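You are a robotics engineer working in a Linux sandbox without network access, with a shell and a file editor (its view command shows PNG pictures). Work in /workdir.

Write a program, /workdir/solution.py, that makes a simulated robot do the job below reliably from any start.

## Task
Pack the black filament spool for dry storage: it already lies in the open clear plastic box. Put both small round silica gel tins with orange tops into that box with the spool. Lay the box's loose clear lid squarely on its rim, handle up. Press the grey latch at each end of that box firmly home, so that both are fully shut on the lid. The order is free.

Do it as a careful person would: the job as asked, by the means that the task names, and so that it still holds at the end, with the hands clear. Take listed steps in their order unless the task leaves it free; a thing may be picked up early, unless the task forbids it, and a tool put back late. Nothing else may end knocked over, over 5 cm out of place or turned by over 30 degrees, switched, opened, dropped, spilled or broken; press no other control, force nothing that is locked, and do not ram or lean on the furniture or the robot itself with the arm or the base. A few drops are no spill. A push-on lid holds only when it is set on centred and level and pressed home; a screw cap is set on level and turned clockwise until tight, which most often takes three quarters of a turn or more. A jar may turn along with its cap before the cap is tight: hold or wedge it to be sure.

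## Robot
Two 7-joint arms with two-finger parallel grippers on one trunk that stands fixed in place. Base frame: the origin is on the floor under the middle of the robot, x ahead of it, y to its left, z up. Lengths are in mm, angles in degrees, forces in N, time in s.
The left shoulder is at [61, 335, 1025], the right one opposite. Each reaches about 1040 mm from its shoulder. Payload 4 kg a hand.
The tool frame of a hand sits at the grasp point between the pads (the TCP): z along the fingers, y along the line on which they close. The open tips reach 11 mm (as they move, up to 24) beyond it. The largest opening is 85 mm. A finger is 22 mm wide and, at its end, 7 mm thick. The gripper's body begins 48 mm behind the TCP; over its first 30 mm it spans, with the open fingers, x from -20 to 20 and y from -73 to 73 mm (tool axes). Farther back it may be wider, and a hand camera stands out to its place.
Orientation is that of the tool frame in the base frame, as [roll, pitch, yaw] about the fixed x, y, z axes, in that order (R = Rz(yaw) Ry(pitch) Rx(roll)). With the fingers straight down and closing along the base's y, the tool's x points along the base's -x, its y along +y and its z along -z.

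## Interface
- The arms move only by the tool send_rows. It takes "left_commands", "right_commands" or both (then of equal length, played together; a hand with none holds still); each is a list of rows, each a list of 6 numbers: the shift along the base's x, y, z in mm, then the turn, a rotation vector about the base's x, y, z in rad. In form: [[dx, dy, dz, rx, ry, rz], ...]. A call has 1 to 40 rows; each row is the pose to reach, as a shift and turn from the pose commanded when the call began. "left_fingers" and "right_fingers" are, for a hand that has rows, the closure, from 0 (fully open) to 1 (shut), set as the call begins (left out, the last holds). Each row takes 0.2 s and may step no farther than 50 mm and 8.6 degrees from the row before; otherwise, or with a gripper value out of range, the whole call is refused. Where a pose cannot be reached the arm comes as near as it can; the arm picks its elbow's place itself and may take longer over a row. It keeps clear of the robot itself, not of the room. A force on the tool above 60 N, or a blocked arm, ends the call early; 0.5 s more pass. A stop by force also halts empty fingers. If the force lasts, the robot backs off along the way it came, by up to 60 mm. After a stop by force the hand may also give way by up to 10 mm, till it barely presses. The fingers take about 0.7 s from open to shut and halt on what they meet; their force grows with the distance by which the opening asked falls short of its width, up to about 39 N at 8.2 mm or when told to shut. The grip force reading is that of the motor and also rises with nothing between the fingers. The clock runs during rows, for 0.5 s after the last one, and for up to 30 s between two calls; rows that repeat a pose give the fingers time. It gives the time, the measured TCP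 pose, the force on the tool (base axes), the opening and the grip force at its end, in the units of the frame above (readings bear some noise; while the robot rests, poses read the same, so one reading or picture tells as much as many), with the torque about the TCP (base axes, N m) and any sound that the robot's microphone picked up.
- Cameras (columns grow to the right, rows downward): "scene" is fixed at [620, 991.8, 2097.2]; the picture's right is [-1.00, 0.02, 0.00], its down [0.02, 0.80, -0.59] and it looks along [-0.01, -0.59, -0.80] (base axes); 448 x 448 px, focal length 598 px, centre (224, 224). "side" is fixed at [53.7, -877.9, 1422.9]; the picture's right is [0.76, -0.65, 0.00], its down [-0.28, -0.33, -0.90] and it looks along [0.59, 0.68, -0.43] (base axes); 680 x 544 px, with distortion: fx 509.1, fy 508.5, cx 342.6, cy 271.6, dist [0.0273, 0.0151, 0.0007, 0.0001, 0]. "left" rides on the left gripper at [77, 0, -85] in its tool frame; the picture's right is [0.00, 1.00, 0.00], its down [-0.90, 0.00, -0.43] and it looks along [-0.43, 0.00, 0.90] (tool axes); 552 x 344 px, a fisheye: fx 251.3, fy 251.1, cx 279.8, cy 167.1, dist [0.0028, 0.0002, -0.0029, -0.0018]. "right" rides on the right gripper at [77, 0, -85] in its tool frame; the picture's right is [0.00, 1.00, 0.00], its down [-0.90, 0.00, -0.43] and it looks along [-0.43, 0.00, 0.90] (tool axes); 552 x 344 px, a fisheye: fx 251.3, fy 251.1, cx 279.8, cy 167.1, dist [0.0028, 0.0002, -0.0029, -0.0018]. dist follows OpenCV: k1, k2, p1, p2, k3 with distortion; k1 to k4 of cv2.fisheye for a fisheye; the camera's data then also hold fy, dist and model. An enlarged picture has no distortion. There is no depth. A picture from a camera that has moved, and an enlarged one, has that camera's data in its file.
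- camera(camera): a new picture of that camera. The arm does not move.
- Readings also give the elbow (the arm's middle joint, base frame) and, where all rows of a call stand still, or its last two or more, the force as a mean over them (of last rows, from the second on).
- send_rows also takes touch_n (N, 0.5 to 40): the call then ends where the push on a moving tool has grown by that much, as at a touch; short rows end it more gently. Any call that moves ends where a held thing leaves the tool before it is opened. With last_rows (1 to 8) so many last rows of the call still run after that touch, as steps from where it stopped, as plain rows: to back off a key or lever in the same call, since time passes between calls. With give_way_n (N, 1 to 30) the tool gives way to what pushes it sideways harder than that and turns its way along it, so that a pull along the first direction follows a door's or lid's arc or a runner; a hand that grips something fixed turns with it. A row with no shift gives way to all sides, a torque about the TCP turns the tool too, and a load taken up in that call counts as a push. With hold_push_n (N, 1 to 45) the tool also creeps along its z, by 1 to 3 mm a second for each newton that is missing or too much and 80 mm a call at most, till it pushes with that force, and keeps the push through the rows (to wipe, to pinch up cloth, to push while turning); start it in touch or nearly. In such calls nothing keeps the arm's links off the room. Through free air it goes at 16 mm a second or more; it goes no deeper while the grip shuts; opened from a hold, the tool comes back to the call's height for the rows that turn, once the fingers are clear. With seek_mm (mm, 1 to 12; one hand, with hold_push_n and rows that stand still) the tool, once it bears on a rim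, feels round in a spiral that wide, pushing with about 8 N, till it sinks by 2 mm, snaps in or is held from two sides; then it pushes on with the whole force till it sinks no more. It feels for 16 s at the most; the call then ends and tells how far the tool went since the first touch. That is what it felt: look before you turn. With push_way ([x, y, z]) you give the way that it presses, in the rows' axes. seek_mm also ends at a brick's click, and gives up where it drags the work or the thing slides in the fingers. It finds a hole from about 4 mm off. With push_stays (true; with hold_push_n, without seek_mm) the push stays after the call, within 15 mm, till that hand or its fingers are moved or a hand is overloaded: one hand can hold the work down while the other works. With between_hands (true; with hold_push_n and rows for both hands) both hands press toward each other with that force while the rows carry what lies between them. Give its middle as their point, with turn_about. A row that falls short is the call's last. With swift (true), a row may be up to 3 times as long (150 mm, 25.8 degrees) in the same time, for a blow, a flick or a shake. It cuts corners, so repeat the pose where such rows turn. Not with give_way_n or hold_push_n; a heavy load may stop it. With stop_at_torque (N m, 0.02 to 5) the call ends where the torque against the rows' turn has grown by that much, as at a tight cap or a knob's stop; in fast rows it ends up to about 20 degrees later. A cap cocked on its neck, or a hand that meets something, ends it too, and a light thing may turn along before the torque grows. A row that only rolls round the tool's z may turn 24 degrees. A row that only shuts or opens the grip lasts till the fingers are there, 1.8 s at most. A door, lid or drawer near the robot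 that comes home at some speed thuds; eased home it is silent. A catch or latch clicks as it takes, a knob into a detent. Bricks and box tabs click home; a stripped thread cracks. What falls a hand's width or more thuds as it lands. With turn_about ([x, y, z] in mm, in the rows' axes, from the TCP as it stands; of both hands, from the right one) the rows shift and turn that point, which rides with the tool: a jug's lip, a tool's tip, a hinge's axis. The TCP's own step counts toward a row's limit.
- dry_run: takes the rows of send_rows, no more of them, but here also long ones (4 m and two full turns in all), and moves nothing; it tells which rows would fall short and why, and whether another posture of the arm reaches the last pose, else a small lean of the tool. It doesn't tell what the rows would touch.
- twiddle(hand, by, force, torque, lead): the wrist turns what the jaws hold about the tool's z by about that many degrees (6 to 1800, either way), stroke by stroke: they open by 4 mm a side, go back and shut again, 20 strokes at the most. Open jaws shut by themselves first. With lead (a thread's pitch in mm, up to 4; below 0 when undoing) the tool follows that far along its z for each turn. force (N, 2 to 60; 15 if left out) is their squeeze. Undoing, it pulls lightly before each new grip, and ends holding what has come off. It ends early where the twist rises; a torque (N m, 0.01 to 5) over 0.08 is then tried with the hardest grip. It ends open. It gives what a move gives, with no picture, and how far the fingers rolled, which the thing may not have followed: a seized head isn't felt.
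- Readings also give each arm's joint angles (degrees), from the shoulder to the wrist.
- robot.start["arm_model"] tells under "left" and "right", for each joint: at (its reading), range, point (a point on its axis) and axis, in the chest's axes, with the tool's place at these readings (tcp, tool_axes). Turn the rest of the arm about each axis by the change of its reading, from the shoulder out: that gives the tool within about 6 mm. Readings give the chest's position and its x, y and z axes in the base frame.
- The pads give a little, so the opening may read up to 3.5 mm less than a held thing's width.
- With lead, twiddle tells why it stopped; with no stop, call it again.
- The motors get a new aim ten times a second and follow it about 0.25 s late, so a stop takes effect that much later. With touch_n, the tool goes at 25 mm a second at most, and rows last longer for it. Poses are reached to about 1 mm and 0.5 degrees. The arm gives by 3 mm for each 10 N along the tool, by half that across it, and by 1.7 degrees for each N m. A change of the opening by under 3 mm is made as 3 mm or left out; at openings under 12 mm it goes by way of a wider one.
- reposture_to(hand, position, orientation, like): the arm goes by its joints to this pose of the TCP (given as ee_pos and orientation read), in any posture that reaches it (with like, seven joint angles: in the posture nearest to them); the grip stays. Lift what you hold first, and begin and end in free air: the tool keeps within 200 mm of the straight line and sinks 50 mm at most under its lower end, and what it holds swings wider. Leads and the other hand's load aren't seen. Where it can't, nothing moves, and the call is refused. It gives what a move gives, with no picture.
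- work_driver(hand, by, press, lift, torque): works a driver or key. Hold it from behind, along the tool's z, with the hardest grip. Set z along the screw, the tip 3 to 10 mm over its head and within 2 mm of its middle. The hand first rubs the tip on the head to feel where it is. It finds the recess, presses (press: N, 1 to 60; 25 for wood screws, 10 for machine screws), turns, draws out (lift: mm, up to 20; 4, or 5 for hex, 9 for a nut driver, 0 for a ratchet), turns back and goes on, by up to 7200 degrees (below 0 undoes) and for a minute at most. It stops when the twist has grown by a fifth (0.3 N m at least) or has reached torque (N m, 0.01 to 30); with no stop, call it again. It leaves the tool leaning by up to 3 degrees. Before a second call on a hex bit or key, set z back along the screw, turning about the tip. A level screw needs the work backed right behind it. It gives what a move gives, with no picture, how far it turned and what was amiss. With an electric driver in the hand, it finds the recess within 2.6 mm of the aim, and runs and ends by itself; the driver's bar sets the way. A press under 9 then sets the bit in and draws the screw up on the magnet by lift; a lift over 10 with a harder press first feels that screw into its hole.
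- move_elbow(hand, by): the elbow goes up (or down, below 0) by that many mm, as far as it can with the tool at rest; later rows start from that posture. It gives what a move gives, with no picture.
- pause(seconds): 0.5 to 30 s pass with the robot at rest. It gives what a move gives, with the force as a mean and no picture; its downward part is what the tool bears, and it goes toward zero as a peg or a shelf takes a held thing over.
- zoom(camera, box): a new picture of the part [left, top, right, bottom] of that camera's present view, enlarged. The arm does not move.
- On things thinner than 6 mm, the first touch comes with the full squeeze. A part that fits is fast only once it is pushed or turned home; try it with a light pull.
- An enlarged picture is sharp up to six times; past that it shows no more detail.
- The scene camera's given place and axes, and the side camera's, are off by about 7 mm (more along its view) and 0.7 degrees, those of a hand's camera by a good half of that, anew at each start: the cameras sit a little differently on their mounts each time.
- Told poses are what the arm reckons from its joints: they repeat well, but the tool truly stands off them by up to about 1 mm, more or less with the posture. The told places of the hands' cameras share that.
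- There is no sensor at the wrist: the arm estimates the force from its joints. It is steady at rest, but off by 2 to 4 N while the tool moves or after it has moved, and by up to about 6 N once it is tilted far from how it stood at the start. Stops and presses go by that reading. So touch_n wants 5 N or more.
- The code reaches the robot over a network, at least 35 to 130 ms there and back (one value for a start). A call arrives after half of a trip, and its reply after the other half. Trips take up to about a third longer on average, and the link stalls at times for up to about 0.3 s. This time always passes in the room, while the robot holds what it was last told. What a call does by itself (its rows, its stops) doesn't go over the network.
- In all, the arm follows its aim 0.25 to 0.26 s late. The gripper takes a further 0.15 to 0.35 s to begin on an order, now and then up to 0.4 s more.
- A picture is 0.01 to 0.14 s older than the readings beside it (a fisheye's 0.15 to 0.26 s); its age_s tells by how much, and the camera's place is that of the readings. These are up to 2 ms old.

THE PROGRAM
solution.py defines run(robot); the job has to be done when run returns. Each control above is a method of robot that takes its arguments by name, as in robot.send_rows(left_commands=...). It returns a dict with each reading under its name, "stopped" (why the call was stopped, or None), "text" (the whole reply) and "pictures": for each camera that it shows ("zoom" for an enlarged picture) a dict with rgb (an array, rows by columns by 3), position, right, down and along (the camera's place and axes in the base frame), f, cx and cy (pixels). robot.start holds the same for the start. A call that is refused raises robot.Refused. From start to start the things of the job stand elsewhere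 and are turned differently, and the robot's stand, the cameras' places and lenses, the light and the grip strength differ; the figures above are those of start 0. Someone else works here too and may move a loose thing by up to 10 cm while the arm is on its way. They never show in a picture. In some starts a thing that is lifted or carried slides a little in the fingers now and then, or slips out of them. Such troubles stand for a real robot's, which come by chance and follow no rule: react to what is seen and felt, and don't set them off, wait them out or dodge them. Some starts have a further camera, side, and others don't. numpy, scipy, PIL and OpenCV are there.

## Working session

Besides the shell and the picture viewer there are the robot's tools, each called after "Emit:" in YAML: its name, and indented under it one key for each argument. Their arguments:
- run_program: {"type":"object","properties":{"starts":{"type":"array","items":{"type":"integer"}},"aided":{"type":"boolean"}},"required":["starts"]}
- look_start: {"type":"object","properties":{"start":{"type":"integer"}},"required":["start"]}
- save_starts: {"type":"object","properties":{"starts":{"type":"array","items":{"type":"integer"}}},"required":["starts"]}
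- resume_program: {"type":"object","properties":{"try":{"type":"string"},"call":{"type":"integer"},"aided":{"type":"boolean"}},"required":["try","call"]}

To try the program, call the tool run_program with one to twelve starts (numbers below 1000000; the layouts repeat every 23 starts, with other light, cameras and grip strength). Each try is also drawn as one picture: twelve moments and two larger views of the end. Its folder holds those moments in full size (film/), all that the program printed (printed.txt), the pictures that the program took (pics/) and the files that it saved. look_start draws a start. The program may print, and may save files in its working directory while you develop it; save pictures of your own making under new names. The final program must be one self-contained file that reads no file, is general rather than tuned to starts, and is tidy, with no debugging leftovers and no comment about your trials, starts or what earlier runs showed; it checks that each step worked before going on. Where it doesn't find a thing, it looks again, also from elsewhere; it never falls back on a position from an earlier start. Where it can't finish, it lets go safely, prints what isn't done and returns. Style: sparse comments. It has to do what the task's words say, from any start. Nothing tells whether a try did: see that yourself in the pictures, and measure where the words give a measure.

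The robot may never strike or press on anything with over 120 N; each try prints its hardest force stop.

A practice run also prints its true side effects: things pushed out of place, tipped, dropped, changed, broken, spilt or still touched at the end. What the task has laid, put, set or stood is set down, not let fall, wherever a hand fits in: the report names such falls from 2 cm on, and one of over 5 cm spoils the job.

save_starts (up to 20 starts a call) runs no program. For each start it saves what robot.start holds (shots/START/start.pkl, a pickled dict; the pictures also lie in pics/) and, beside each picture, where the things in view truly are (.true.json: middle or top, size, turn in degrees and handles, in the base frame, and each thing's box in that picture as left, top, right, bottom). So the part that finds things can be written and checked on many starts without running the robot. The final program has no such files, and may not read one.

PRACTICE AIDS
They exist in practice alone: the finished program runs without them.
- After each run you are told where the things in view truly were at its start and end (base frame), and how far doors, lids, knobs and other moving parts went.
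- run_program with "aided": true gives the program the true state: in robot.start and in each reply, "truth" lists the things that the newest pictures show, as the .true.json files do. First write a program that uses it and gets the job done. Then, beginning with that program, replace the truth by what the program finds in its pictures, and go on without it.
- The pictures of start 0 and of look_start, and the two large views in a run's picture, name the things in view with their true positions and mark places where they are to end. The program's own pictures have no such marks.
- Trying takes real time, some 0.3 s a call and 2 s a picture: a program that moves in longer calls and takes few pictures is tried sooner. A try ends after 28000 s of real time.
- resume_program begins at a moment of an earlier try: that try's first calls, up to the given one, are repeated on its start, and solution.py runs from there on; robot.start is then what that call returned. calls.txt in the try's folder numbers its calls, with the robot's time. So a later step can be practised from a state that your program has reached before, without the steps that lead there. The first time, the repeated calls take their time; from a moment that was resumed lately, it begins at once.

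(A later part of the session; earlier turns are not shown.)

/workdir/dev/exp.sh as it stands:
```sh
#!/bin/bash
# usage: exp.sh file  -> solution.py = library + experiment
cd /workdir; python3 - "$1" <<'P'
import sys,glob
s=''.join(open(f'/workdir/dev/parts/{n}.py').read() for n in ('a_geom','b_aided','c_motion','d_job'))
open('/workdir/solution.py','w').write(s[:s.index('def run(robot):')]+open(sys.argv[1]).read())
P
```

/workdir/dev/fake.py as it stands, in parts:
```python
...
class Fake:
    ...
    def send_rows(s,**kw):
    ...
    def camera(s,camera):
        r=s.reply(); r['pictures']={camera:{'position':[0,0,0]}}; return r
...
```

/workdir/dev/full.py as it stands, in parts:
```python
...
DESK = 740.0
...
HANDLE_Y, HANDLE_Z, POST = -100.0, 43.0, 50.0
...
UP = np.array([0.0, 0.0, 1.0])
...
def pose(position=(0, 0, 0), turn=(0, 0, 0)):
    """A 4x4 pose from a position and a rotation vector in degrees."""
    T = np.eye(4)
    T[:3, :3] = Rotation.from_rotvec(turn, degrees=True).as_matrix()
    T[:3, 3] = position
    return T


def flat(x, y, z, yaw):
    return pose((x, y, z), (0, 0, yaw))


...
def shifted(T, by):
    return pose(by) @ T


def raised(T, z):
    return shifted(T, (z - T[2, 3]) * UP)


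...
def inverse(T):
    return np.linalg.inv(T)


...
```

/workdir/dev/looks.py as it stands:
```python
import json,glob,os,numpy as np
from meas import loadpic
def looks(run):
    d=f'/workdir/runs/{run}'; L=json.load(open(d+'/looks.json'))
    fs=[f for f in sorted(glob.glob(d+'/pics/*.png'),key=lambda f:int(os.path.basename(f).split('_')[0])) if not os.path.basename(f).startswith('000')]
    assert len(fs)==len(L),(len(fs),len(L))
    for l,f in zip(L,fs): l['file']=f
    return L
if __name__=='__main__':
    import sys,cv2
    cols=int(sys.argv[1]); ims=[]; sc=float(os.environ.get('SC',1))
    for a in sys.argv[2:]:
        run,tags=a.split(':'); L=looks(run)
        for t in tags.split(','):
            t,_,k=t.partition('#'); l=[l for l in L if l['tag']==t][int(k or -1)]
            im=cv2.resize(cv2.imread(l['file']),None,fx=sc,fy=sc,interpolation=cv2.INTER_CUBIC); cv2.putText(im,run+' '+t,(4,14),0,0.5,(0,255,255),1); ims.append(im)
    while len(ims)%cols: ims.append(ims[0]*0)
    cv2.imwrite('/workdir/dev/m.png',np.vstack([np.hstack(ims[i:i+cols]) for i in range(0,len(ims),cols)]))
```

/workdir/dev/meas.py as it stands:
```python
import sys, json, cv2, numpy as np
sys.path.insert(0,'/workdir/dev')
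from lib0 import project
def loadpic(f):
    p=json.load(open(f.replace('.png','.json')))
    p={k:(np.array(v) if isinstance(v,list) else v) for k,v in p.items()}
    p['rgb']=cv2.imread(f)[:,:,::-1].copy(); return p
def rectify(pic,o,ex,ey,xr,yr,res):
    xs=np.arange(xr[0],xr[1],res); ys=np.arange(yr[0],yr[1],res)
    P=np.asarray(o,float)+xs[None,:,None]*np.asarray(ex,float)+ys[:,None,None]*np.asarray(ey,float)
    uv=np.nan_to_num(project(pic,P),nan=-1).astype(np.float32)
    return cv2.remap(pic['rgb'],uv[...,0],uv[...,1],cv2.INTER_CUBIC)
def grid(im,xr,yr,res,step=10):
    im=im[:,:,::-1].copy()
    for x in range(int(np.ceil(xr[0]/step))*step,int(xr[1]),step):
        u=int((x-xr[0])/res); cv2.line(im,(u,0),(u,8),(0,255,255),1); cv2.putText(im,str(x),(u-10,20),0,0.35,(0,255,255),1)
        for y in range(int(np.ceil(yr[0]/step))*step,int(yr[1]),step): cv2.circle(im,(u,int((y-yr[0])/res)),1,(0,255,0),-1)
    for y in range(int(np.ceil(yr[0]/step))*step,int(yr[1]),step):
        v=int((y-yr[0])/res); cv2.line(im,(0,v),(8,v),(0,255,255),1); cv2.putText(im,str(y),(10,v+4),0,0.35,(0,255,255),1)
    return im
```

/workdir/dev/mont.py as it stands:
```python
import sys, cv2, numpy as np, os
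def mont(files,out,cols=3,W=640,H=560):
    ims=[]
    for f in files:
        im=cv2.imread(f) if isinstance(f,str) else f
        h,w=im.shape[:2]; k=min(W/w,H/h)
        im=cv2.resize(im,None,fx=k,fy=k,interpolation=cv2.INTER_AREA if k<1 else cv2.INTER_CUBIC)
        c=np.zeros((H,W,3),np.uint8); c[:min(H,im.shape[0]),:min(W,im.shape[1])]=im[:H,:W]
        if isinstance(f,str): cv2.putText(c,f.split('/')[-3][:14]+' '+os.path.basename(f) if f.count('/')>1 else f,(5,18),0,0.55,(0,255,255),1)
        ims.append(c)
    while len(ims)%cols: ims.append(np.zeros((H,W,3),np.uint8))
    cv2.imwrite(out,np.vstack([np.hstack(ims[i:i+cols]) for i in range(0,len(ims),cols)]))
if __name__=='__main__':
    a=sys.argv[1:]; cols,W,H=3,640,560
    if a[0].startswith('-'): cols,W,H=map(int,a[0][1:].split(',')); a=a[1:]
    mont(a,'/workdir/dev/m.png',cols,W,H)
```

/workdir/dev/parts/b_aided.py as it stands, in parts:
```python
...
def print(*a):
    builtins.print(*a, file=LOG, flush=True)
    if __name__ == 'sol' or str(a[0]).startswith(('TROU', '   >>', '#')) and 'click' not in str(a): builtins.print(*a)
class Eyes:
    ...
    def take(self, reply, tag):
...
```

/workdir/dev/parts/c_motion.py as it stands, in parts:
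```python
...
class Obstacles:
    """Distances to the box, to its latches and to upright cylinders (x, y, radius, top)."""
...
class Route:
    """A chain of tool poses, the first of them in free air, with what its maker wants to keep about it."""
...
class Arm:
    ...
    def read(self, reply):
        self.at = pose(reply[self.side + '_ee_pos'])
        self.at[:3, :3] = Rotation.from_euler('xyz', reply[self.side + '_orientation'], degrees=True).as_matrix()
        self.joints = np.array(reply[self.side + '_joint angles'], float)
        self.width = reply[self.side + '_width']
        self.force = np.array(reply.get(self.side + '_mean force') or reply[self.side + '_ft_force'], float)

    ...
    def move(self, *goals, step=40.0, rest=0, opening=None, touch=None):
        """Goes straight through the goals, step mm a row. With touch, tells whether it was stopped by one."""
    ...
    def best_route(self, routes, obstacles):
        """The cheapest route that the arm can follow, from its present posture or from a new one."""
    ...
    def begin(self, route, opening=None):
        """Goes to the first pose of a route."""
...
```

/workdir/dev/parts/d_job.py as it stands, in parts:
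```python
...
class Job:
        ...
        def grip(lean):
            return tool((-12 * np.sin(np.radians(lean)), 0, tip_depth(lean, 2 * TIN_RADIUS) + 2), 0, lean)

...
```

```bash
cd /workdir/runs; for s in 8 9 11; do echo "=== $s"; grep -n -A22 '^lid route' 014_start$s/log.txt | cut -c1-210 | sed 's/tins \[.*//' | head -24; done
```

```text
=== 8
39:lid route right 48.82274782220918 [  36.36   31.52   32.95   72.8    22.73   88.07 -102.7 ] 40 0 [[537.0, -371.0, 1090.0], [597.0, -371.0, 838.0], [597.0, -371.0, 783.0], [597.0, -371.0, 805.0], [577.0, -391
40-look lid_high right box [750. 150.] 0.0 lid [700.0, -337.0, 765.0] -94.0 0 
41-look lid_near right box [750. 150.] 0.0 lid [700.0, -337.0, 765.0] -94.0 0 
42-at pick [-0.1  -0.27 -0.06] [-0.9  1.   2. ]
43-grip 10.1 [-0.1  -0.07  0.04] [-0.76  1.03  2.47]
44-look lid_gripped right box [750. 150.] 0.0 lid [700.0, -337.0, 765.0] -94.0 0 
45-look lid_lifted right box [750. 150.] 0.0 lid [699.0, -337.0, 785.0] -94.0 1 
46-  tool [ 596.8 -370.5  805.4] 10.1
47-look lid_up right box [750. 150.] 0.0 lid [679.0, -357.0, 1057.0] -94.0 1 
48-look lid_middle right box [750. 150.] 0.0 lid [629.0, -134.0, 1057.0] -47.0 1 
49-look lid_above right box [750. 150.] 0.0 lid [759.0, 134.0, 1047.0] 1.0 14 
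50-  tool [ 797.7   35.8 1080.7] 10.1
51-look lid_above_scene scene box [750. 150.] 0.0 lid [759.0, 134.0, 1047.0] 1.0 14 
52-  settle [1.4 0.6 2.6] [ 0.08 -0.    0.36]
53-  settle [1.  0.3 1.7] [ 0.15 -0.    0.13]
54-  settle [ 0.4 -0.1  0.1] [ 0.31  0.1  -0.04]
55-look lid_hover right box [731. 168.] 0.0 lid [748.0, 151.0, 1013.0] 0.0 3 
56-#hover [ 17. -17. 273.] 3
57-   >> 156.8 ["stopped in row 7 (right hand): the force on the tool changed by as much as was asked; th
58-#seat 4 [ 0.8 -1.7  9.2]
59-#seat 8 [ 1.  -1.5  8.1]
60-#seat 12 [-0.1 -1.2  8.5]
61-look lid_down right box [731. 168.] 0.0 lid [750.0, 151.0, 1004.0] -1.0 2 
=== 9
33:lid route left 7.319041983688856 None 35 0 [[745.0, 48.0, 1090.0], [794.0, 97.0, 839.0], [794.0, 97.0, 784.0], [794.0, 97.0, 806.0], [768.0, 57.0, 806.0], [768.0, 57.0, 1079.0], [605.0, 258.0, 1079.0], [596.
34-look lid_high left box [495. 566.] 45.0 lid [834.0, 198.0, 765.0] -45.0 0 
35-look lid_near left box [495. 566.] 45.0 lid [834.0, 198.0, 765.0] -45.0 0 
36-at pick [-0.44 -0.63 -0.34] [ 3.   0.1 -2.6]
37-grip 10.0 [-0.34 -0.53  0.06] [ 3.18  0.   -2.71]
38-look lid_gripped left box [495. 566.] 45.0 lid [834.0, 198.0, 765.0] -45.0 0 
39-look lid_lifted left box [495. 566.] 45.0 lid [834.0, 198.0, 783.0] -45.0 2 
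40-  tool [793.2  96.7 805.8] 10.0
41-look lid_up left box [495. 566.] 45.0 lid [774.0, 131.0, 979.0] -3.0 50 
42-   >> 137.9 ['stopped in row 18 (left hand): the held thing left the tool; the commanded pose is now t
43-TROUBLE the left arm stopped short: stopped in row 18 (left hand): the held thing left the tool; the commanded pose is now the measured one
44-   >> 138.8 ['heard: click']
45-view left [ 584.  184. 1278.] 8.0 False [29.3  4.1 15.9 73.9 -2.8 60.8  2.2]
46-look lid_view left box [491. 572.] 45.0 lid [848.0, 288.0, 765.0] -26.0 0 
47-view left [ 748.  213. 1098.] 4.0 False [ 28.8  44.1  26.4  40.6   3.8  78.3 -49.4]
48-look lid_view left box [491. 572.] 45.0 lid [848.0, 288.0, 765.0] -26.0 0 
49-TROUBLE the lid is out of reach
50-view left [ 723.  295. 1098.] 4.0 False [ 9.1 28.  10.7 67.6 -7.1 55.3  4.6]
51-look lid_view left box [491. 572.] 45.0 lid [848.0, 288.0, 765.0] -26.0 0 
52-view left [ 748.  213. 1098.] 4.0 False [ 29.4  44.4  28.   40.3   2.6  78.6 -49. ]
53-look lid_view left box [491. 572.] 45.0 lid [848.0, 288.0, 765.0] -26.0 0 
54-TROUBLE the lid is out of reach
55-view left [ 723.  295. 1098.] 4.0 False [ 8.7 28.   9.9 67.5 -6.5 55.3  4.2]
=== 11
33:lid route left 7.732024000329869 None 35 0 [[745.0, 48.0, 1090.0], [794.0, 97.0, 839.0], [794.0, 97.0, 784.0], [794.0, 97.0, 806.0], [768.0, 57.0, 806.0], [768.0, 57.0, 1079.0], [605.0, 258.0, 1079.0], [596.
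34-look lid_high left box [495. 566.] 45.0 lid [834.0, 198.0, 765.0] -45.0 0 
35-look lid_near left box [495. 566.] 45.0 lid [834.0, 198.0, 765.0] -45.0 0 
36-at pick [ 0.26  0.77 -0.24] [-0.8  2.1  0.1]
37-grip 9.9 [ 0.26  0.67 -0.14] [-0.76  2.16  0.25]
38-look lid_gripped left box [495. 566.] 45.0 lid [834.0, 198.0, 765.0] -45.0 0 
39-look lid_lifted left box [495. 566.] 45.0 lid [834.0, 197.0, 785.0] -45.0 1 
40-  tool [793.9  96.8 806.5] 9.9
41-look lid_up left box [495. 566.] 45.0 lid [807.0, 157.0, 1058.0] -45.0 1 
42-look lid_middle left box [495. 566.] 45.0 lid [562.0, 356.0, 1045.0] 1.0 13 
43-look lid_above left box [485. 568.] 45.0 lid [503.0, 564.0, 1047.0] 45.0 13 
44-  tool [ 601.1  523.3 1080.7] 9.9
45-look lid_above_scene scene box [485. 568.] 45.0 lid [503.0, 564.0, 1047.0] 45.0 13 
46-  settle [0.5 0.4 1. ] [-0.08  0.2   0.16]
47-  settle [0.4 0.3 0. ] [0.19 0.05 0.11]
48-  settle [ 0.4  0.3 -0.1] [ 0.26 -0.03  0.11]
49-look lid_hover left box [459. 569.] 44.0 lid [483.0, 568.0, 1014.0] 44.0 3 
50-#hover [ 24.  -1. 274.] 3
51-   >> 170.9 ["stopped in row 7 (left hand): the force on the tool changed by as much as was asked; the
52-#seat 4 [ 0.9 -0.5  8.6]
53-#seat 8 [ 2.4 -1.2  8.2]
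54-#seat 12 [ 2.4 -0.1  8.7]
55-look lid_down left box [459. 569.] 44.0 lid [486.0, 569.0, 1004.0] 44.0 2 
```

```bash
cd /workdir/runs; for s in 12; do echo "=== $s"; grep -n -A62 '^lid route' 014_start$s/log.txt | cut -c1-230 | sed 's/tins \[.*//; s/box \[.*\] [0-9.-]* lid/lid/' | grep -v 'view'| head -50; done; echo; grep -B22 -A3 'thud' 014_start14/log.txt | cut -c1-220 | sed 's/box \[.*tins/tins/'; grep -B12 -A3 '143.6' 014_start14/log.txt | cut -c1-220| sed 's/tins \[.*//; s/box \[.*\] [0-9.-]* lid/lid/'
```

```text
=== 12
39:lid route right 15.010591871079132 None 35 0 [[570.0, -443.0, 1090.0], [630.0, -443.0, 839.0], [630.0, -443.0, 784.0], [630.0, -443.0, 806.0], [610.0, -453.0, 806.0], [610.0, -453.0, 1079.0], [603.0, -279.0, 1079.0], [793.0, 0.
40-look lid_high right lid [730.0, -400.0, 765.0] -90.0 0 
41-look lid_near right lid [730.0, -400.0, 765.0] -90.0 0 
42-at pick [-0.3   0.19 -0.24] [ 1.4  0.5 -0.9]
43-grip 9.9 [-0.2   0.09 -0.24] [ 1.44  0.5  -0.74]
44-look lid_gripped right lid [730.0, -400.0, 765.0] -90.0 0 
45-look lid_lifted right lid [729.0, -400.0, 783.0] -90.0 2 
46-  tool [ 629.4 -442.6  805.2] 9.9
47-look lid_up right lid [670.0, -411.0, 980.0] -50.0 51 
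48-look lid_middle right lid [677.0, -247.0, 982.0] -22.0 73 
49-   >> 137.4 ['stopped in row 6 (right hand): the held thing left the tool; the commanded pose is now t
50-TROUBLE the right arm stopped short: stopped in row 6 (right hand): the held thing left the tool; the commanded pose is now the measured one
55:lid route right 16.74031952423973 None 35 0 [[661.0, -428.0, 1090.0], [721.0, -428.0, 839.0], [721.0, -428.0, 784.0], [721.0, -428.0, 806.0], [701.0, -498.0, 806.0], [701.0, -498.0, 1079.0], [655.0, -289.0, 1079.0], [793.0, 3.0
56-look lid_high right lid [802.0, -355.0, 765.0] -71.0 0 
57-look lid_near right lid [802.0, -355.0, 765.0] -71.0 0 
58-at pick [ 0.32  0.41 -0.04] [-0.3  0.8 -1.9]
59-grip 9.9 [ 0.22  0.31 -0.04] [-0.17  0.79 -2.  ]
60-look lid_gripped right lid [802.0, -354.0, 765.0] -71.0 0 
61-look lid_lifted right lid [801.0, -355.0, 784.0] -71.0 1 
62-  tool [ 720.9 -428.4  805.6] 9.9
63-look lid_up right lid [742.0, -438.0, 981.0] -30.0 51 
64-TROUBLE the right arm stopped short: out of reach
65-TROUBLE the right arm stopped short: out of reach
70:lid route right 14.614279808885016 None 45 0 [[552.0, -545.0, 1090.0], [669.0, -541.0, 838.0], [669.0, -541.0, 783.0], [669.0, -541.0, 805.0], [592.0, -593.0, 805.0], [592.0, -593.0, 1078.0], [609.0, -305.0, 1078.0], [799.0, 42
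71-look lid_high right lid [709.0, -441.0, 765.0] -43.0 0 
72-look lid_near right lid [709.0, -441.0, 765.0] -43.0 0 
73-at pick [ 0.31 -0.08 -0.78] [ 1.2 -0.9 -1.6]
74-grip 9.9 [ 0.21 -0.08 -0.58] [ 0.92 -0.94 -1.59]
75-look lid_gripped right lid [709.0, -441.0, 765.0] -43.0 0 
76-look lid_lifted right lid [708.0, -441.0, 783.0] -43.0 1 
77-  tool [ 669.2 -541.6  803.5] 9.9
78-   >> 193.9 ['stopped in row 10 (right hand): the held thing left the tool; the commanded pose is now 
79-TROUBLE the right arm stopped short: stopped in row 10 (right hand): the held thing left the tool; the commanded pose is now the measured one
84:lid route right 14.462903937152952 None 45 0 [[507.0, -576.0, 1090.0], [565.0, -574.0, 838.0], [565.0, -574.0, 783.0], [565.0, -574.0, 805.0], [546.0, -574.0, 805.0], [546.0, -574.0, 1078.0], [586.0, -293.0, 1078.0], [799.0, 42
85-look lid_high right lid [555.0, -467.0, 765.0] -16.0 0 
86-look lid_near right lid [555.0, -467.0, 765.0] -16.0 0 
87-at pick [ 0.08 -0.01  0.42] [ 2.  -1.8 -0.8]
88-grip 9.9 [-0.02 -0.11  0.42] [ 1.71 -2.26 -0.44]
89-look lid_gripped right lid [555.0, -467.0, 765.0] -16.0 0 
90-look lid_lifted right lid [553.0, -468.0, 780.0] -15.0 5 
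91-  tool [ 564.8 -574.1  804.6] 9.9
92-look lid_up right lid [527.0, -535.0, 960.0] 42.0 64 
93-look lid_middle right lid [547.0, -294.0, 956.0] 62.0 64 
94-   >> 227.1 ['heard: thud, thud', 'stopped in row 9 (right hand): the held thing left the tool; the co
95-TROUBLE the right arm stopped short: stopped in row 9 (right hand): the held thing left the tool; the commanded pose is now the measured one
96-   >> 227.9 ['heard: thud, thud']
97-latch route left 1 35.49216015603181 (52, 56, 0, 19.411490695845465) None
98-   >> 231.6 ['the left upper arm leant on something, up to 15 N']
99-look latch_high left lid [-30.0, -742.0, 25.0] -66.0 0 
100-look latch_near left lid [-30.0, -742.0, 25.0] -66.0 0 

look box left tins [[92.0, 658.0, 751.0], [242.0, 511.0, 751.0]] {-1: 70.0, 1: 70.0}
view left [ 463.  462. 1259.] 12.3380762183849 True [ 59.9  18.2  87.8  68.    3.5  90.7 -47.7]
look box left tins [[92.0, 658.0, 751.0], [242.0, 511.0, 751.0]] {-1: 70.0, 1: 70.0}
view left [ 453.  544. 1216.] 6.000000000000001 False [ 26.5  11.   71.7  72.3 -15.   87.3  14. ]
look box left tins [[92.0, 658.0, 751.0], [242.0, 511.0, 751.0]] {-1: 70.0, 1: 70.0}
tin route left 14.27175211076106 None [([94.0, 658.0, 767.0], 180, 10), ([373.0, 619.0, 771.0], 180, 10)]
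look tin_high left tins [[92.0, 658.0, 751.0], [242.0, 511.0, 751.0]] {-1: 70.0, 1: 70.0}
look tin_near left tins [[92.0, 658.0, 751.0], [242.0, 511.0, 751.0]] {-1: 70.0, 1: 70.0}
grip 46.4 [ 94.1 658.3 767.5] [0.58 0.63 0.58]
look tin_held left tins [[92.0, 657.0, 765.0], [242.0, 511.0, 751.0]] {-1: 70.0, 1: 70.0}
look tin_across left tins [[420.0, 618.0, 1020.0], [242.0, 511.0, 751.0]] {-1: 70.0, 1: 70.0}
across 46.4
look tin_low left tins [[375.0, 618.0, 766.0], [242.0, 511.0, 751.0]] {-1: 70.0, 1: 70.0}
   >> 57.7 ["stopped in row 6 (left hand): the force on the tool changed by as much as was asked; the
placed 46.4 [376.3 618.5 784.9] [ 0.3 -0.6  1.8]
look tin_placed left tins [[373.0, 619.0, 755.0], [242.0, 511.0, 751.0]] {-1: 70.0, 1: 70.0}
look tin_out left tins [[373.0, 619.0, 755.0], [242.0, 511.0, 751.0]] {-1: 70.0, 1: 70.0}
tin route left 55.53119441577152 None [([246.0, 502.0, 764.0], 112, 58), ([458.0, 677.0, 782.0], 105, 30)]
look tin_high left tins [[373.0, 619.0, 755.0], [242.0, 511.0, 751.0]] {-1: 70.0, 1: 70.0}
look tin_near left tins [[373.0, 619.0, 755.0], [242.0, 511.0, 751.0]] {-1: 70.0, 1: 70.0}
grip 47.1 [245.  502.2 764.2] [0.2  0.04 0.63]
look tin_held left tins [[373.0, 619.0, 755.0], [249.0, 490.0, 765.0]] {-1: 70.0, 1: 70.0}
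   >> 86.1 ['heard: thud, thud', 'stopped in row 11 (left hand): the held thing left the tool; the co
width 30.4 [287.4 398.3 965. ]
look tin_lost left tins [[373.0, 619.0, 755.0], [370.0, 176.0, 31.0]] {-1: 70.0, 1: 70.0}
TROUBLE the left arm stopped short: stopped in row 11 (left hand): the held thing left the tool; the commanded pose is now the measured one
view left [ 711.  220. 1098.] 4.0 False [ 20.1  27.9  18.7  68.6 -13.1  55.6   8.9]
look lid_view left lid [834.0, 198.0, 765.0] -45.0 0 
view left [ 726.  135. 1098.] 4.0 False [ 39.4  44.5  37.5  42.4  -5.   77.7 -45.5]
look lid_view left lid [834.0, 198.0, 765.0] -45.0 0 
lid route left 7.166666666666668 None 35 0 [[745.0, 48.0, 1090.0], [794.0, 97.0, 839.0], [794.0, 97.0, 784.0], [794.0, 97.0, 806.0], [768.0, 57.0, 806.0], [768.0, 57.0, 1079.0], [605.0, 258.0, 1079.0], [596.0, 526.0, 107
look lid_high left lid [834.0, 198.0, 765.0] -45.0 0 
look lid_near left lid [834.0, 198.0, 765.0] -45.0 0 
at pick [ 0.06 -0.23 -0.44] [1.1 0.1 1. ]
grip 10.1 [0.36 0.47 0.96] [1.17 1.33 2.8 ]
look lid_gripped left lid [834.0, 198.0, 765.0] -45.0 0 
look lid_lifted left lid [832.0, 198.0, 777.0] -44.0 3 
  tool [793.3  97.5 805.7] 10.1
   >> 143.6 ['stopped in row 5 (left hand): the held thing left the tool; the commanded pose is now th
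TROUBLE the left arm stopped short: stopped in row 5 (left hand): the held thing left the tool; the commanded pose is now the measured one
view left [ 709.  220. 1110.] 4.0 False [ 20.2  27.4  18.8  66.9 -12.6  57.8   8.6]
look lid_view left lid [822.0, 183.0, 765.0] -45.0 0 
```

```bash
cd /workdir/runs; ls 014_start12; ls 014_start12/film; sed -n '58,72p' 014_start12/calls.txt | cut -c1-330
```

```text
calls.txt
film
film.png
log.txt
looks.json
pics
printed.txt
solution.py
00_0s.png
01_20s.png
02_43s.png
03_60s.png
04_82s.png
05_105s.png
06_127s.png
07_152s.png
08_187s.png
09_220s.png
10_259s.png
11_277s.png
58 116.2 s send_rows
59 116.3 s camera
60 118.9 s send_rows
61 118.9 s camera
62 121.9 s send_rows
63 124.2 s send_rows
64 124.3 s camera
65 126.7 s send_rows
66 126.7 s camera
67 131.7 s send_rows
68 131.8 s camera
69 135.8 s send_rows
70 135.8 s camera
71 137.4 s send_rows
72 138.2 s send_rows
```

```bash
cd /workdir/dev; SC=1.15 python3 looks.py 3 '014_start12:lid_gripped#0,lid_lifted#0,lid_up#0' '014_start9:lid_gripped#0,lid_lifted#0,lid_up#0' '014_start11:lid_up#0,lid_middle#0,lid_above#0' '014_start14:tin_near#1,tin_held#1,lid_lifted#0'
```

```text
(no output)
```

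View /workdir/dev/m.png

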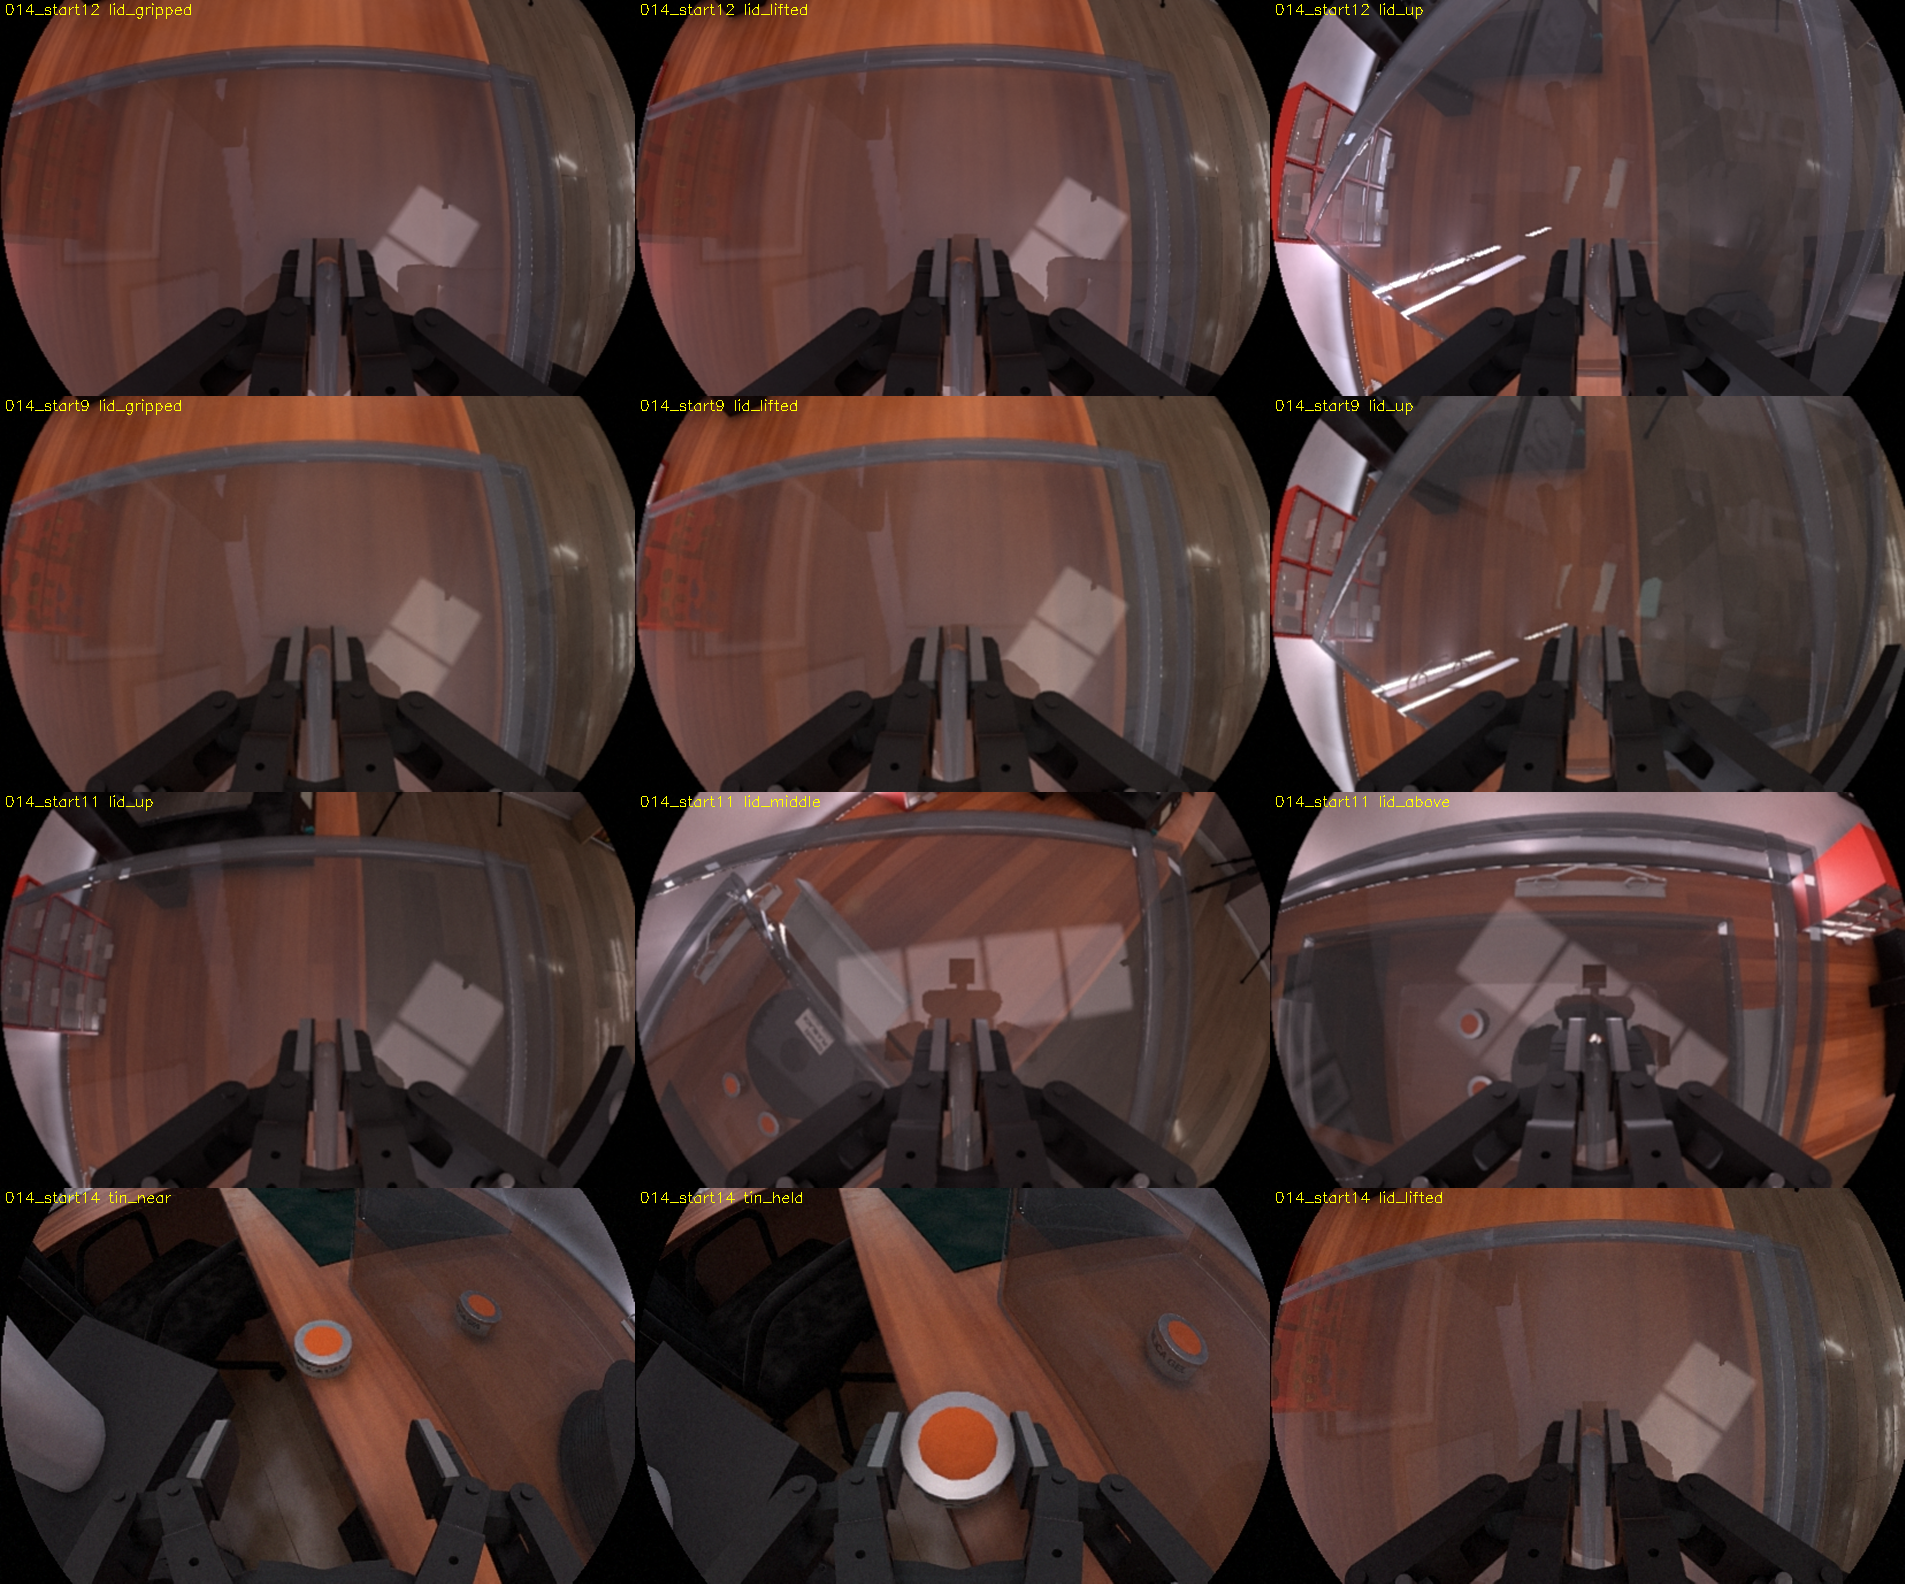

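```bash
cd /workdir; cat > dev/e_lever.py <<'P'
def lever(slope, swing, along, flip, depth=8):
    n = np.array([0, np.sin(np.radians(slope)), np.cos(np.radians(slope))])
    d = np.cos(np.radians(swing)) * np.array([0, n[2], -n[1]]) + np.sin(np.radians(swing)) * np.array([1.0, 0, 0])
    T = np.eye(4); T[:3, 1] = flip * n; T[:3, 2] = d; T[:3, 0] = np.cross(flip * n, d)
    T[:3, 3] = np.array([along, HANDLE_Y, HANDLE_Z]) - depth * d
    return T
def run(robot):
    np.set_printoptions(suppress=True, precision=1, legacy='1.25')
    R = Arm(robot, 'right'); E = Eyes(robot)
    def st(tag, cam='side'):
        r = robot.camera(camera=cam); E.take(r, '')
        o = E.lid_raw
        print('#', tag, 'lid', o['centre'], o['yaw'], o['tilt'], o.get('handles'), 'tcp', R.at[:3, 3], 'F', R.force, 'M', r['right_moment'], 'w', R.width, r['right_gripper_force'])
    st('start')
    lid = E.lid
    R.move(shifted(R.aim, 250 * UP))
    ob = Obstacles(flat(750, 100, DESK, 0))
    routes = []
    for flip in (1, -1):
        pick = lid @ lever(42, 0, 0, flip)
        near = pick @ pose((0, 0, -50))
        routes.append(Route([raised(near, 1050), near, pick, shifted(pick, 250 * UP)], flip=flip))
    route = R.best_route(routes, ob); print('#', route.flip, route.cost, route.posture)
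    R.begin(route, 24)
    _, near, pick, up = route.poses
    R.move(near, rest=2); st('near', 'right')
    R.move(pick, step=8, touch=8, rest=1); st('at', 'right')
    R.grip(0); st('gripped', 'right')
    for z in (30, 60, 100, 150):
        R.move(shifted(pick, z * UP), step=10, rest=3); st(f'up {z}')
    st('up', 'right')
    robot.zoom(camera='side', box=[250, 200, 590, 472])
P
dev/exp.sh dev/e_lever.py
```

```text
(no output)
```

Emit:
resume_program:
  try: "runs/014_start12"
  call: 61
  aided: true

```text
start 12: the program crashed; ended at 119 s after 1 calls; force stops 0; side effects: none; picture: runs/015_start12/film.png
truly, at the start (base frame, mm): silica gel tin middle [530.0, 450.0, 751.0], turned -90.0 degrees; low storage box top [750.0, 100.0, 744.0], turned 0.0 degrees; silica gel tin middle [536.0, 253.0, 751.0], turned -153.0 degrees; low storage box lid middle [730.0, -400.0, 765.0], turned -90.0 degrees; low storage box rim top [750.0, 100.0, 980.0], turned 0.0 degrees; low storage box front latch middle [750.0, -182.0, 950.0], turned to 70.0 degrees (shut 0.0, open 70.0); low storage box back latch middle [750.0, 382.0, 950.0], turned to 70.0 degrees (shut 0.0, open 70.0)
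truly, at the end (base frame, mm): silica gel tin middle [726.0, 226.0, 755.0], turned -90.0 degrees; low storage box top [750.0, 100.0, 744.0], turned 0.0 degrees; silica gel tin middle [824.0, 201.0, 755.0], turned 165.0 degrees; low storage box lid middle [730.0, -400.0, 765.0], turned -90.0 degrees; low storage box rim top [750.0, 100.0, 980.0], turned 0.0 degrees; low storage box front latch middle [750.0, -182.0, 950.0], turned to 70.0 degrees (shut 0.0, open 70.0); low storage box back latch middle [750.0, 382.0, 950.0], turned to 70.0 degrees (shut 0.0, open 70.0); middle desk unit top drawer middle [728.0, -418.0, 627.0], slid to 0.0 (shut 0.0, open 400.0); middle desk unit fourth drawer middle [728.0, -418.0, 525.0], slid to 0.0 (shut 0.0, open 400.0); portal printer power switch middle [605.0, -808.0, 794.0], slid to 0.0 (shut 0.0, open 14.0); bed spring middle [1014.0, -461.0, 884.0], turned -97.0 degrees; bed spring middle [1013.0, -487.0, 884.0], turned -87.0 degrees; brass nozzle middle [1012.0, -460.0, 757.0], turned -99.0 degrees; bed spring middle [1013.0, -514.0, 884.0], turned -87.0 degrees; brass nozzle middle [1012.0, -484.0, 757.0], turned -105.0 degrees; model tyre middle [1023.0, -472.0, 818.0], turned -95.0 degrees
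truly, parts that move: low storage box front latch turns from 0 (shut) to 70 (open) degrees: 70 at the start, 70 to 70 on the way, 70 at the end; low storage box back latch turns from 0 (shut) to 70 (open) degrees: 70 at the start, 70 to 70 on the way, 70 at the end; left desk unit top drawer slides from 0 (shut) to 400 (open) mm: 0 at the start, 0 to 0 on the way, 0 at the end; left desk unit fourth drawer slides from 0 (shut) to 400 (open) mm: 0 at the start, 0 to 0 on the way, 0 at the end; orange organiser top row left drawer slides from 0 (shut) to 80 (open) mm: 0 at the start, 0 to 0 on the way, 0 at the end; orange organiser second row left drawer slides from 0 (shut) to 80 (open) mm: 0 at the start, 0 to 0 on the way, 0 at the end; portal printer print head slides from -135 (shut) to 135 (open) mm: -110 at the start, -110 to -110 on the way, -110 at the end; middle desk unit top drawer slides from 0 (shut) to 400 (open) mm: 0 at the start, 0 to 0 on the way, 0 at the end
Traceback (most recent call last):
  File "solution.py", line 869, in run
    st('start')
    ~~^^^^^^^^^
  File "solution.py", line 868, in st
    print('#', tag, 'lid', o['centre'], o['yaw'], o['tilt'], o.get('handles'), 'tcp', R.at[:3, 3], 'F', R.force, 'M', r['right_moment'], 'w', R.width, r['right_gripper_force'])
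                                                                                                                      ~^^^^^^^^^^^^^^^^
KeyError: 'right_moment'
```

```bash
cd /workdir; python3 - <<'P'
p='dev/e_lever.py'; s=open(p).read()
s=s.replace("r['right_moment']","[v for k,v in r.items() if k.startswith('right') and ('mom' in k or 'torq' in k)]").replace("r['right_gripper_force']","r.get('right_gripper_force')")
s=s.replace("    st('start')\n","    st('start'); print('#', list(robot.start))\n")
open(p,'w').write(s)
P
dev/exp.sh dev/e_lever.py
```

```text
(no output)
```

Emit:
resume_program:
  try: "runs/014_start12"
  call: 61
  aided: true

```text
start 12: the program ran to its end; ended at 141 s after 19 calls; force stops 0; side effects: box low lid is still touched; picture: runs/016_start12/film.png
truly, at the start (base frame, mm): silica gel tin middle [530.0, 450.0, 751.0], turned -90.0 degrees; low storage box top [750.0, 100.0, 744.0], turned 0.0 degrees; silica gel tin middle [536.0, 253.0, 751.0], turned -153.0 degrees; low storage box lid middle [730.0, -400.0, 765.0], turned -90.0 degrees; low storage box rim top [750.0, 100.0, 980.0], turned 0.0 degrees; low storage box front latch middle [750.0, -182.0, 950.0], turned to 70.0 degrees (shut 0.0, open 70.0); low storage box back latch middle [750.0, 382.0, 950.0], turned to 70.0 degrees (shut 0.0, open 70.0)
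truly, at the end (base frame, mm): silica gel tin middle [726.0, 226.0, 755.0], turned -90.0 degrees; low storage box top [750.0, 100.0, 744.0], turned 0.0 degrees; silica gel tin middle [824.0, 201.0, 755.0], turned 165.0 degrees; low storage box lid middle [721.0, -399.0, 886.0], turned -89.0 degrees; low storage box rim top [750.0, 100.0, 980.0], turned 0.0 degrees; low storage box front latch middle [750.0, -182.0, 950.0], turned to 70.0 degrees (shut 0.0, open 70.0); low storage box back latch middle [750.0, 382.0, 950.0], turned to 70.0 degrees (shut 0.0, open 70.0); middle desk unit top drawer middle [728.0, -418.0, 627.0], slid to 0.0 (shut 0.0, open 400.0); shaft coupler middle [1016.0, -464.0, 949.0], turned -90.0 degrees; bed spring middle [1014.0, -461.0, 884.0], turned -97.0 degrees; bed spring middle [1013.0, -487.0, 884.0], turned -87.0 degrees; shaft coupler middle [1019.0, -498.0, 949.0], turned -107.0 degrees; bed spring middle [1013.0, -514.0, 884.0], turned -87.0 degrees; brass nozzle middle [1012.0, -565.0, 943.0], turned -82.0 degrees; model tyre middle [1023.0, -472.0, 818.0], turned -95.0 degrees; middle desk unit fourth drawer middle [728.0, -418.0, 525.0], slid to 0.0 (shut 0.0, open 400.0)
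truly, parts that move: low storage box front latch turns from 0 (shut) to 70 (open) degrees: 70 at the start, 70 to 70 on the way, 70 at the end; low storage box back latch turns from 0 (shut) to 70 (open) degrees: 70 at the start, 70 to 70 on the way, 70 at the end; middle desk unit top drawer slides from 0 (shut) to 400 (open) mm: 0 at the start, 0 to 0 on the way, 0 at the end; middle desk unit fourth drawer slides from 0 (shut) to 400 (open) mm: 0 at the start, 0 to 0 on the way, 0 at the end; portal printer power switch slides from 0 (shut) to 14 (open) mm: 0 at the start, 0 to 0 on the way, 0 at the end; left desk unit top drawer slides from 0 (shut) to 400 (open) mm: 0 at the start, 0 to 0 on the way, 0 at the end; middle desk unit middle drawer slides from 0 (shut) to 400 (open) mm: 0 at the start, 0 to 0 on the way, 0 at the end
# start lid [730.0, -400.0, 765.0] -90.0 0 [[630.0, -400.0, 783.0]] tcp [ 630.1 -442.4  839.2] F [ 0.5 -0.3 -2. ] M [] w 40.3 None
# ['stopped', 'text', 't', 'left_ee_pos', 'left_orientation', 'left_ft_force', 'left_moment', 'left_width', 'left_gripper_force', 'left_joint angles', 'left_elbow', 'right_ee_pos', 'right_orientation', 'right_ft_force', 'right_moment', 'right_width', 'right_gripper_force', 'right_joint angles', 'right_elbow', 'chest position', 'chest axes', 'taken', 'truth', 'pictures', 'arm_model']
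# -1 13.332213034667575 None
# near lid [730.0, -400.0, 765.0] -90.0 0 [[630.0, -400.0, 783.0]] tcp [ 586.8 -400.   821.4] F [ 1.1 -1.1 -0.4] M [] w 23.9 None
# at lid [730.0, -400.0, 765.0] -90.0 0 [[630.0, -400.0, 783.0]] tcp [ 623.9 -399.8  787.7] F [ 0.2  0.  -0.4] M [] w 23.9 None
# gripped lid [730.0, -400.0, 765.0] -90.0 0 [[630.0, -400.0, 783.0]] tcp [ 623.7 -399.9  787.6] F [ 0.2  0.2 -0.4] M [] w 9.6 None
# up 30 lid [728.0, -400.0, 786.0] -90.0 5 [[630.0, -400.0, 813.0]] tcp [ 623.9 -400.2  817.7] F [-0.8 -1.  -3.3] M [] w 9.6 None
# up 60 lid [726.0, -400.0, 808.0] -90.0 10 [[631.0, -400.0, 843.0]] tcp [ 624.  -400.1  847.7] F [ 0.6 -1.3 -5.6] M [] w 9.6 None
# up 100 lid [721.0, -400.0, 836.0] -89.0 16 [[631.0, -400.0, 882.0]] tcp [ 624.2 -400.4  888.2] F [ 0.5 -0.5 -4. ] M [] w 9.6 None
# up 150 lid [721.0, -399.0, 886.0] -89.0 17 [[631.0, -400.0, 932.0]] tcp [ 623.6 -399.9  937.4] F [ 1.3 -0.8 -5.3] M [] w 9.6 None
# up lid [721.0, -399.0, 886.0] -89.0 17 [[631.0, -400.0, 932.0]] tcp [ 623.6 -399.9  937.4] F [ 1.3 -0.8 -5.3] M [] w 9.6 None
```

```bash
cd /workdir/dev; ls ../runs/016_start12/pics/*.png; python3 mont.py -2,828,560 $(ls ../runs/016_start12/pics/*_right.png | tail -4 | sed -n '1p;3p;4p') $(ls ../runs/016_start12/pics/*zoom*.png | tail -1)
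```

```text
../runs/016_start12/pics/080_right.png
../runs/016_start12/pics/081_side.png
../runs/016_start12/pics/086_right.png
../runs/016_start12/pics/088_right.png
../runs/016_start12/pics/090_right.png
../runs/016_start12/pics/093_side.png
../runs/016_start12/pics/095_side.png
../runs/016_start12/pics/097_side.png
../runs/016_start12/pics/100_side.png
../runs/016_start12/pics/101_right.png
../runs/016_start12/pics/102_zoom.png
```

View /workdir/dev/m.png

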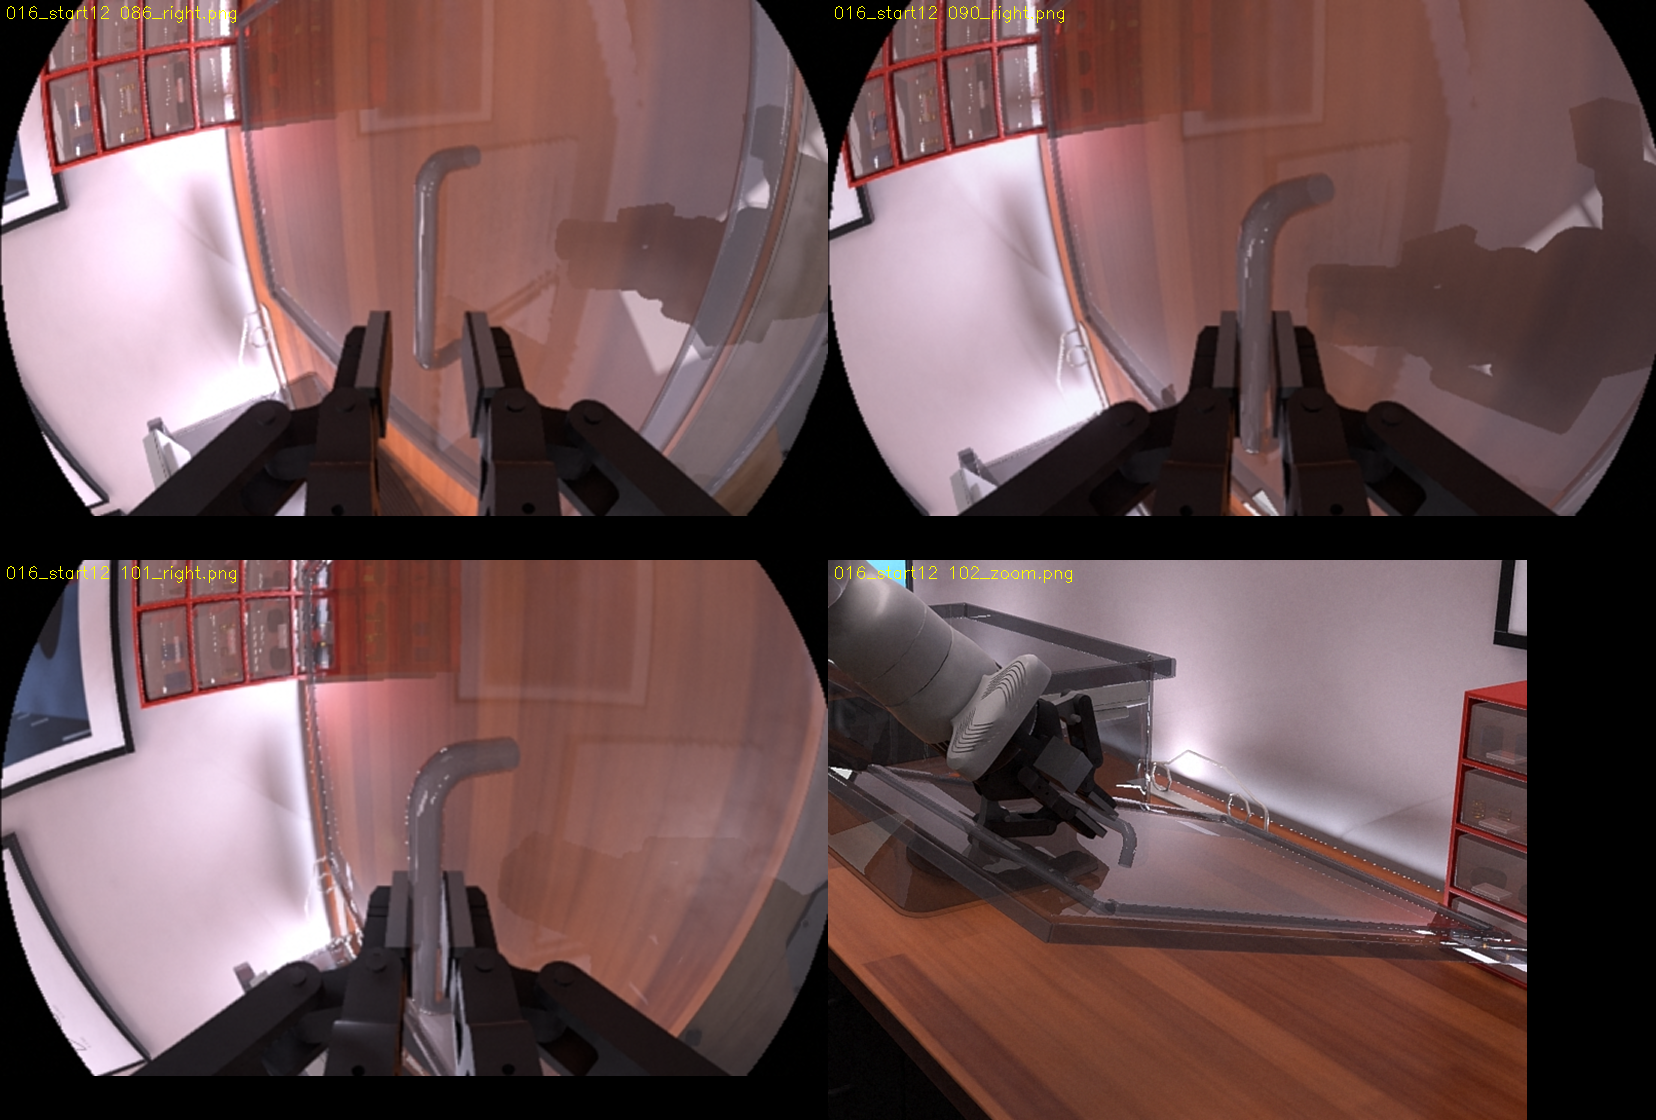

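```bash
cd /workdir; python3 - <<'P'
s=open('dev/e_lever.py').read()
s=s[:s.index('def run(robot):')]+'''def run(robot):
    np.set_printoptions(suppress=True, precision=1, legacy='1.25')
    R = Arm(robot, 'right'); E = Eyes(robot)
    def st(tag, cam='side'):
        r = robot.camera(camera=cam); E.take(r, '')
        o = E.lid_raw
        print('#', tag, 'lid', o['centre'], o['yaw'], o['tilt'], o['handles'], o['foot_top_z'], 'tcp', R.at[:3, 3], 'F', R.force, 'w', R.width, (inverse(R.at) @ R.aim)[:3, :3][[2, 0, 1], [1, 2, 0]] * 57.3)
    R.move(shifted(R.aim, 250 * UP))
    ob = Obstacles(flat(750, 100, DESK, 0))
    for swing, slope, flip in ((0, 30, -1), (20, 32, -1), (35, 36, -1), (50, 42, -1), (-20, 32, -1), (-35, 36, -1), (-50, 42, -1)):
        st('before')
        pick = E.lid @ lever(slope, swing, -np.clip(1.2 * swing, -20, 20), flip)
        near = pick @ pose((0, 0, -50))
        R.move(near, rest=2, opening=24, step=25)
        hit = R.move(pick, step=8, touch=8, rest=1)
        r = robot.send_rows(right_commands=[[0] * 6] * 6, right_fingers=1); R.read(r)
        R.move(shifted(pick, 90 * UP), step=15, rest=4); st(f'{swing} {slope} {hit} {r["right_gripper_force"]}')
        R.move(pick, step=15, rest=1); R.grip(24); R.move(near, step=20)
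'''
open('dev/e_lever.py','w').write(s)
P
dev/exp.sh dev/e_lever.py
```

```text
(no output)
```

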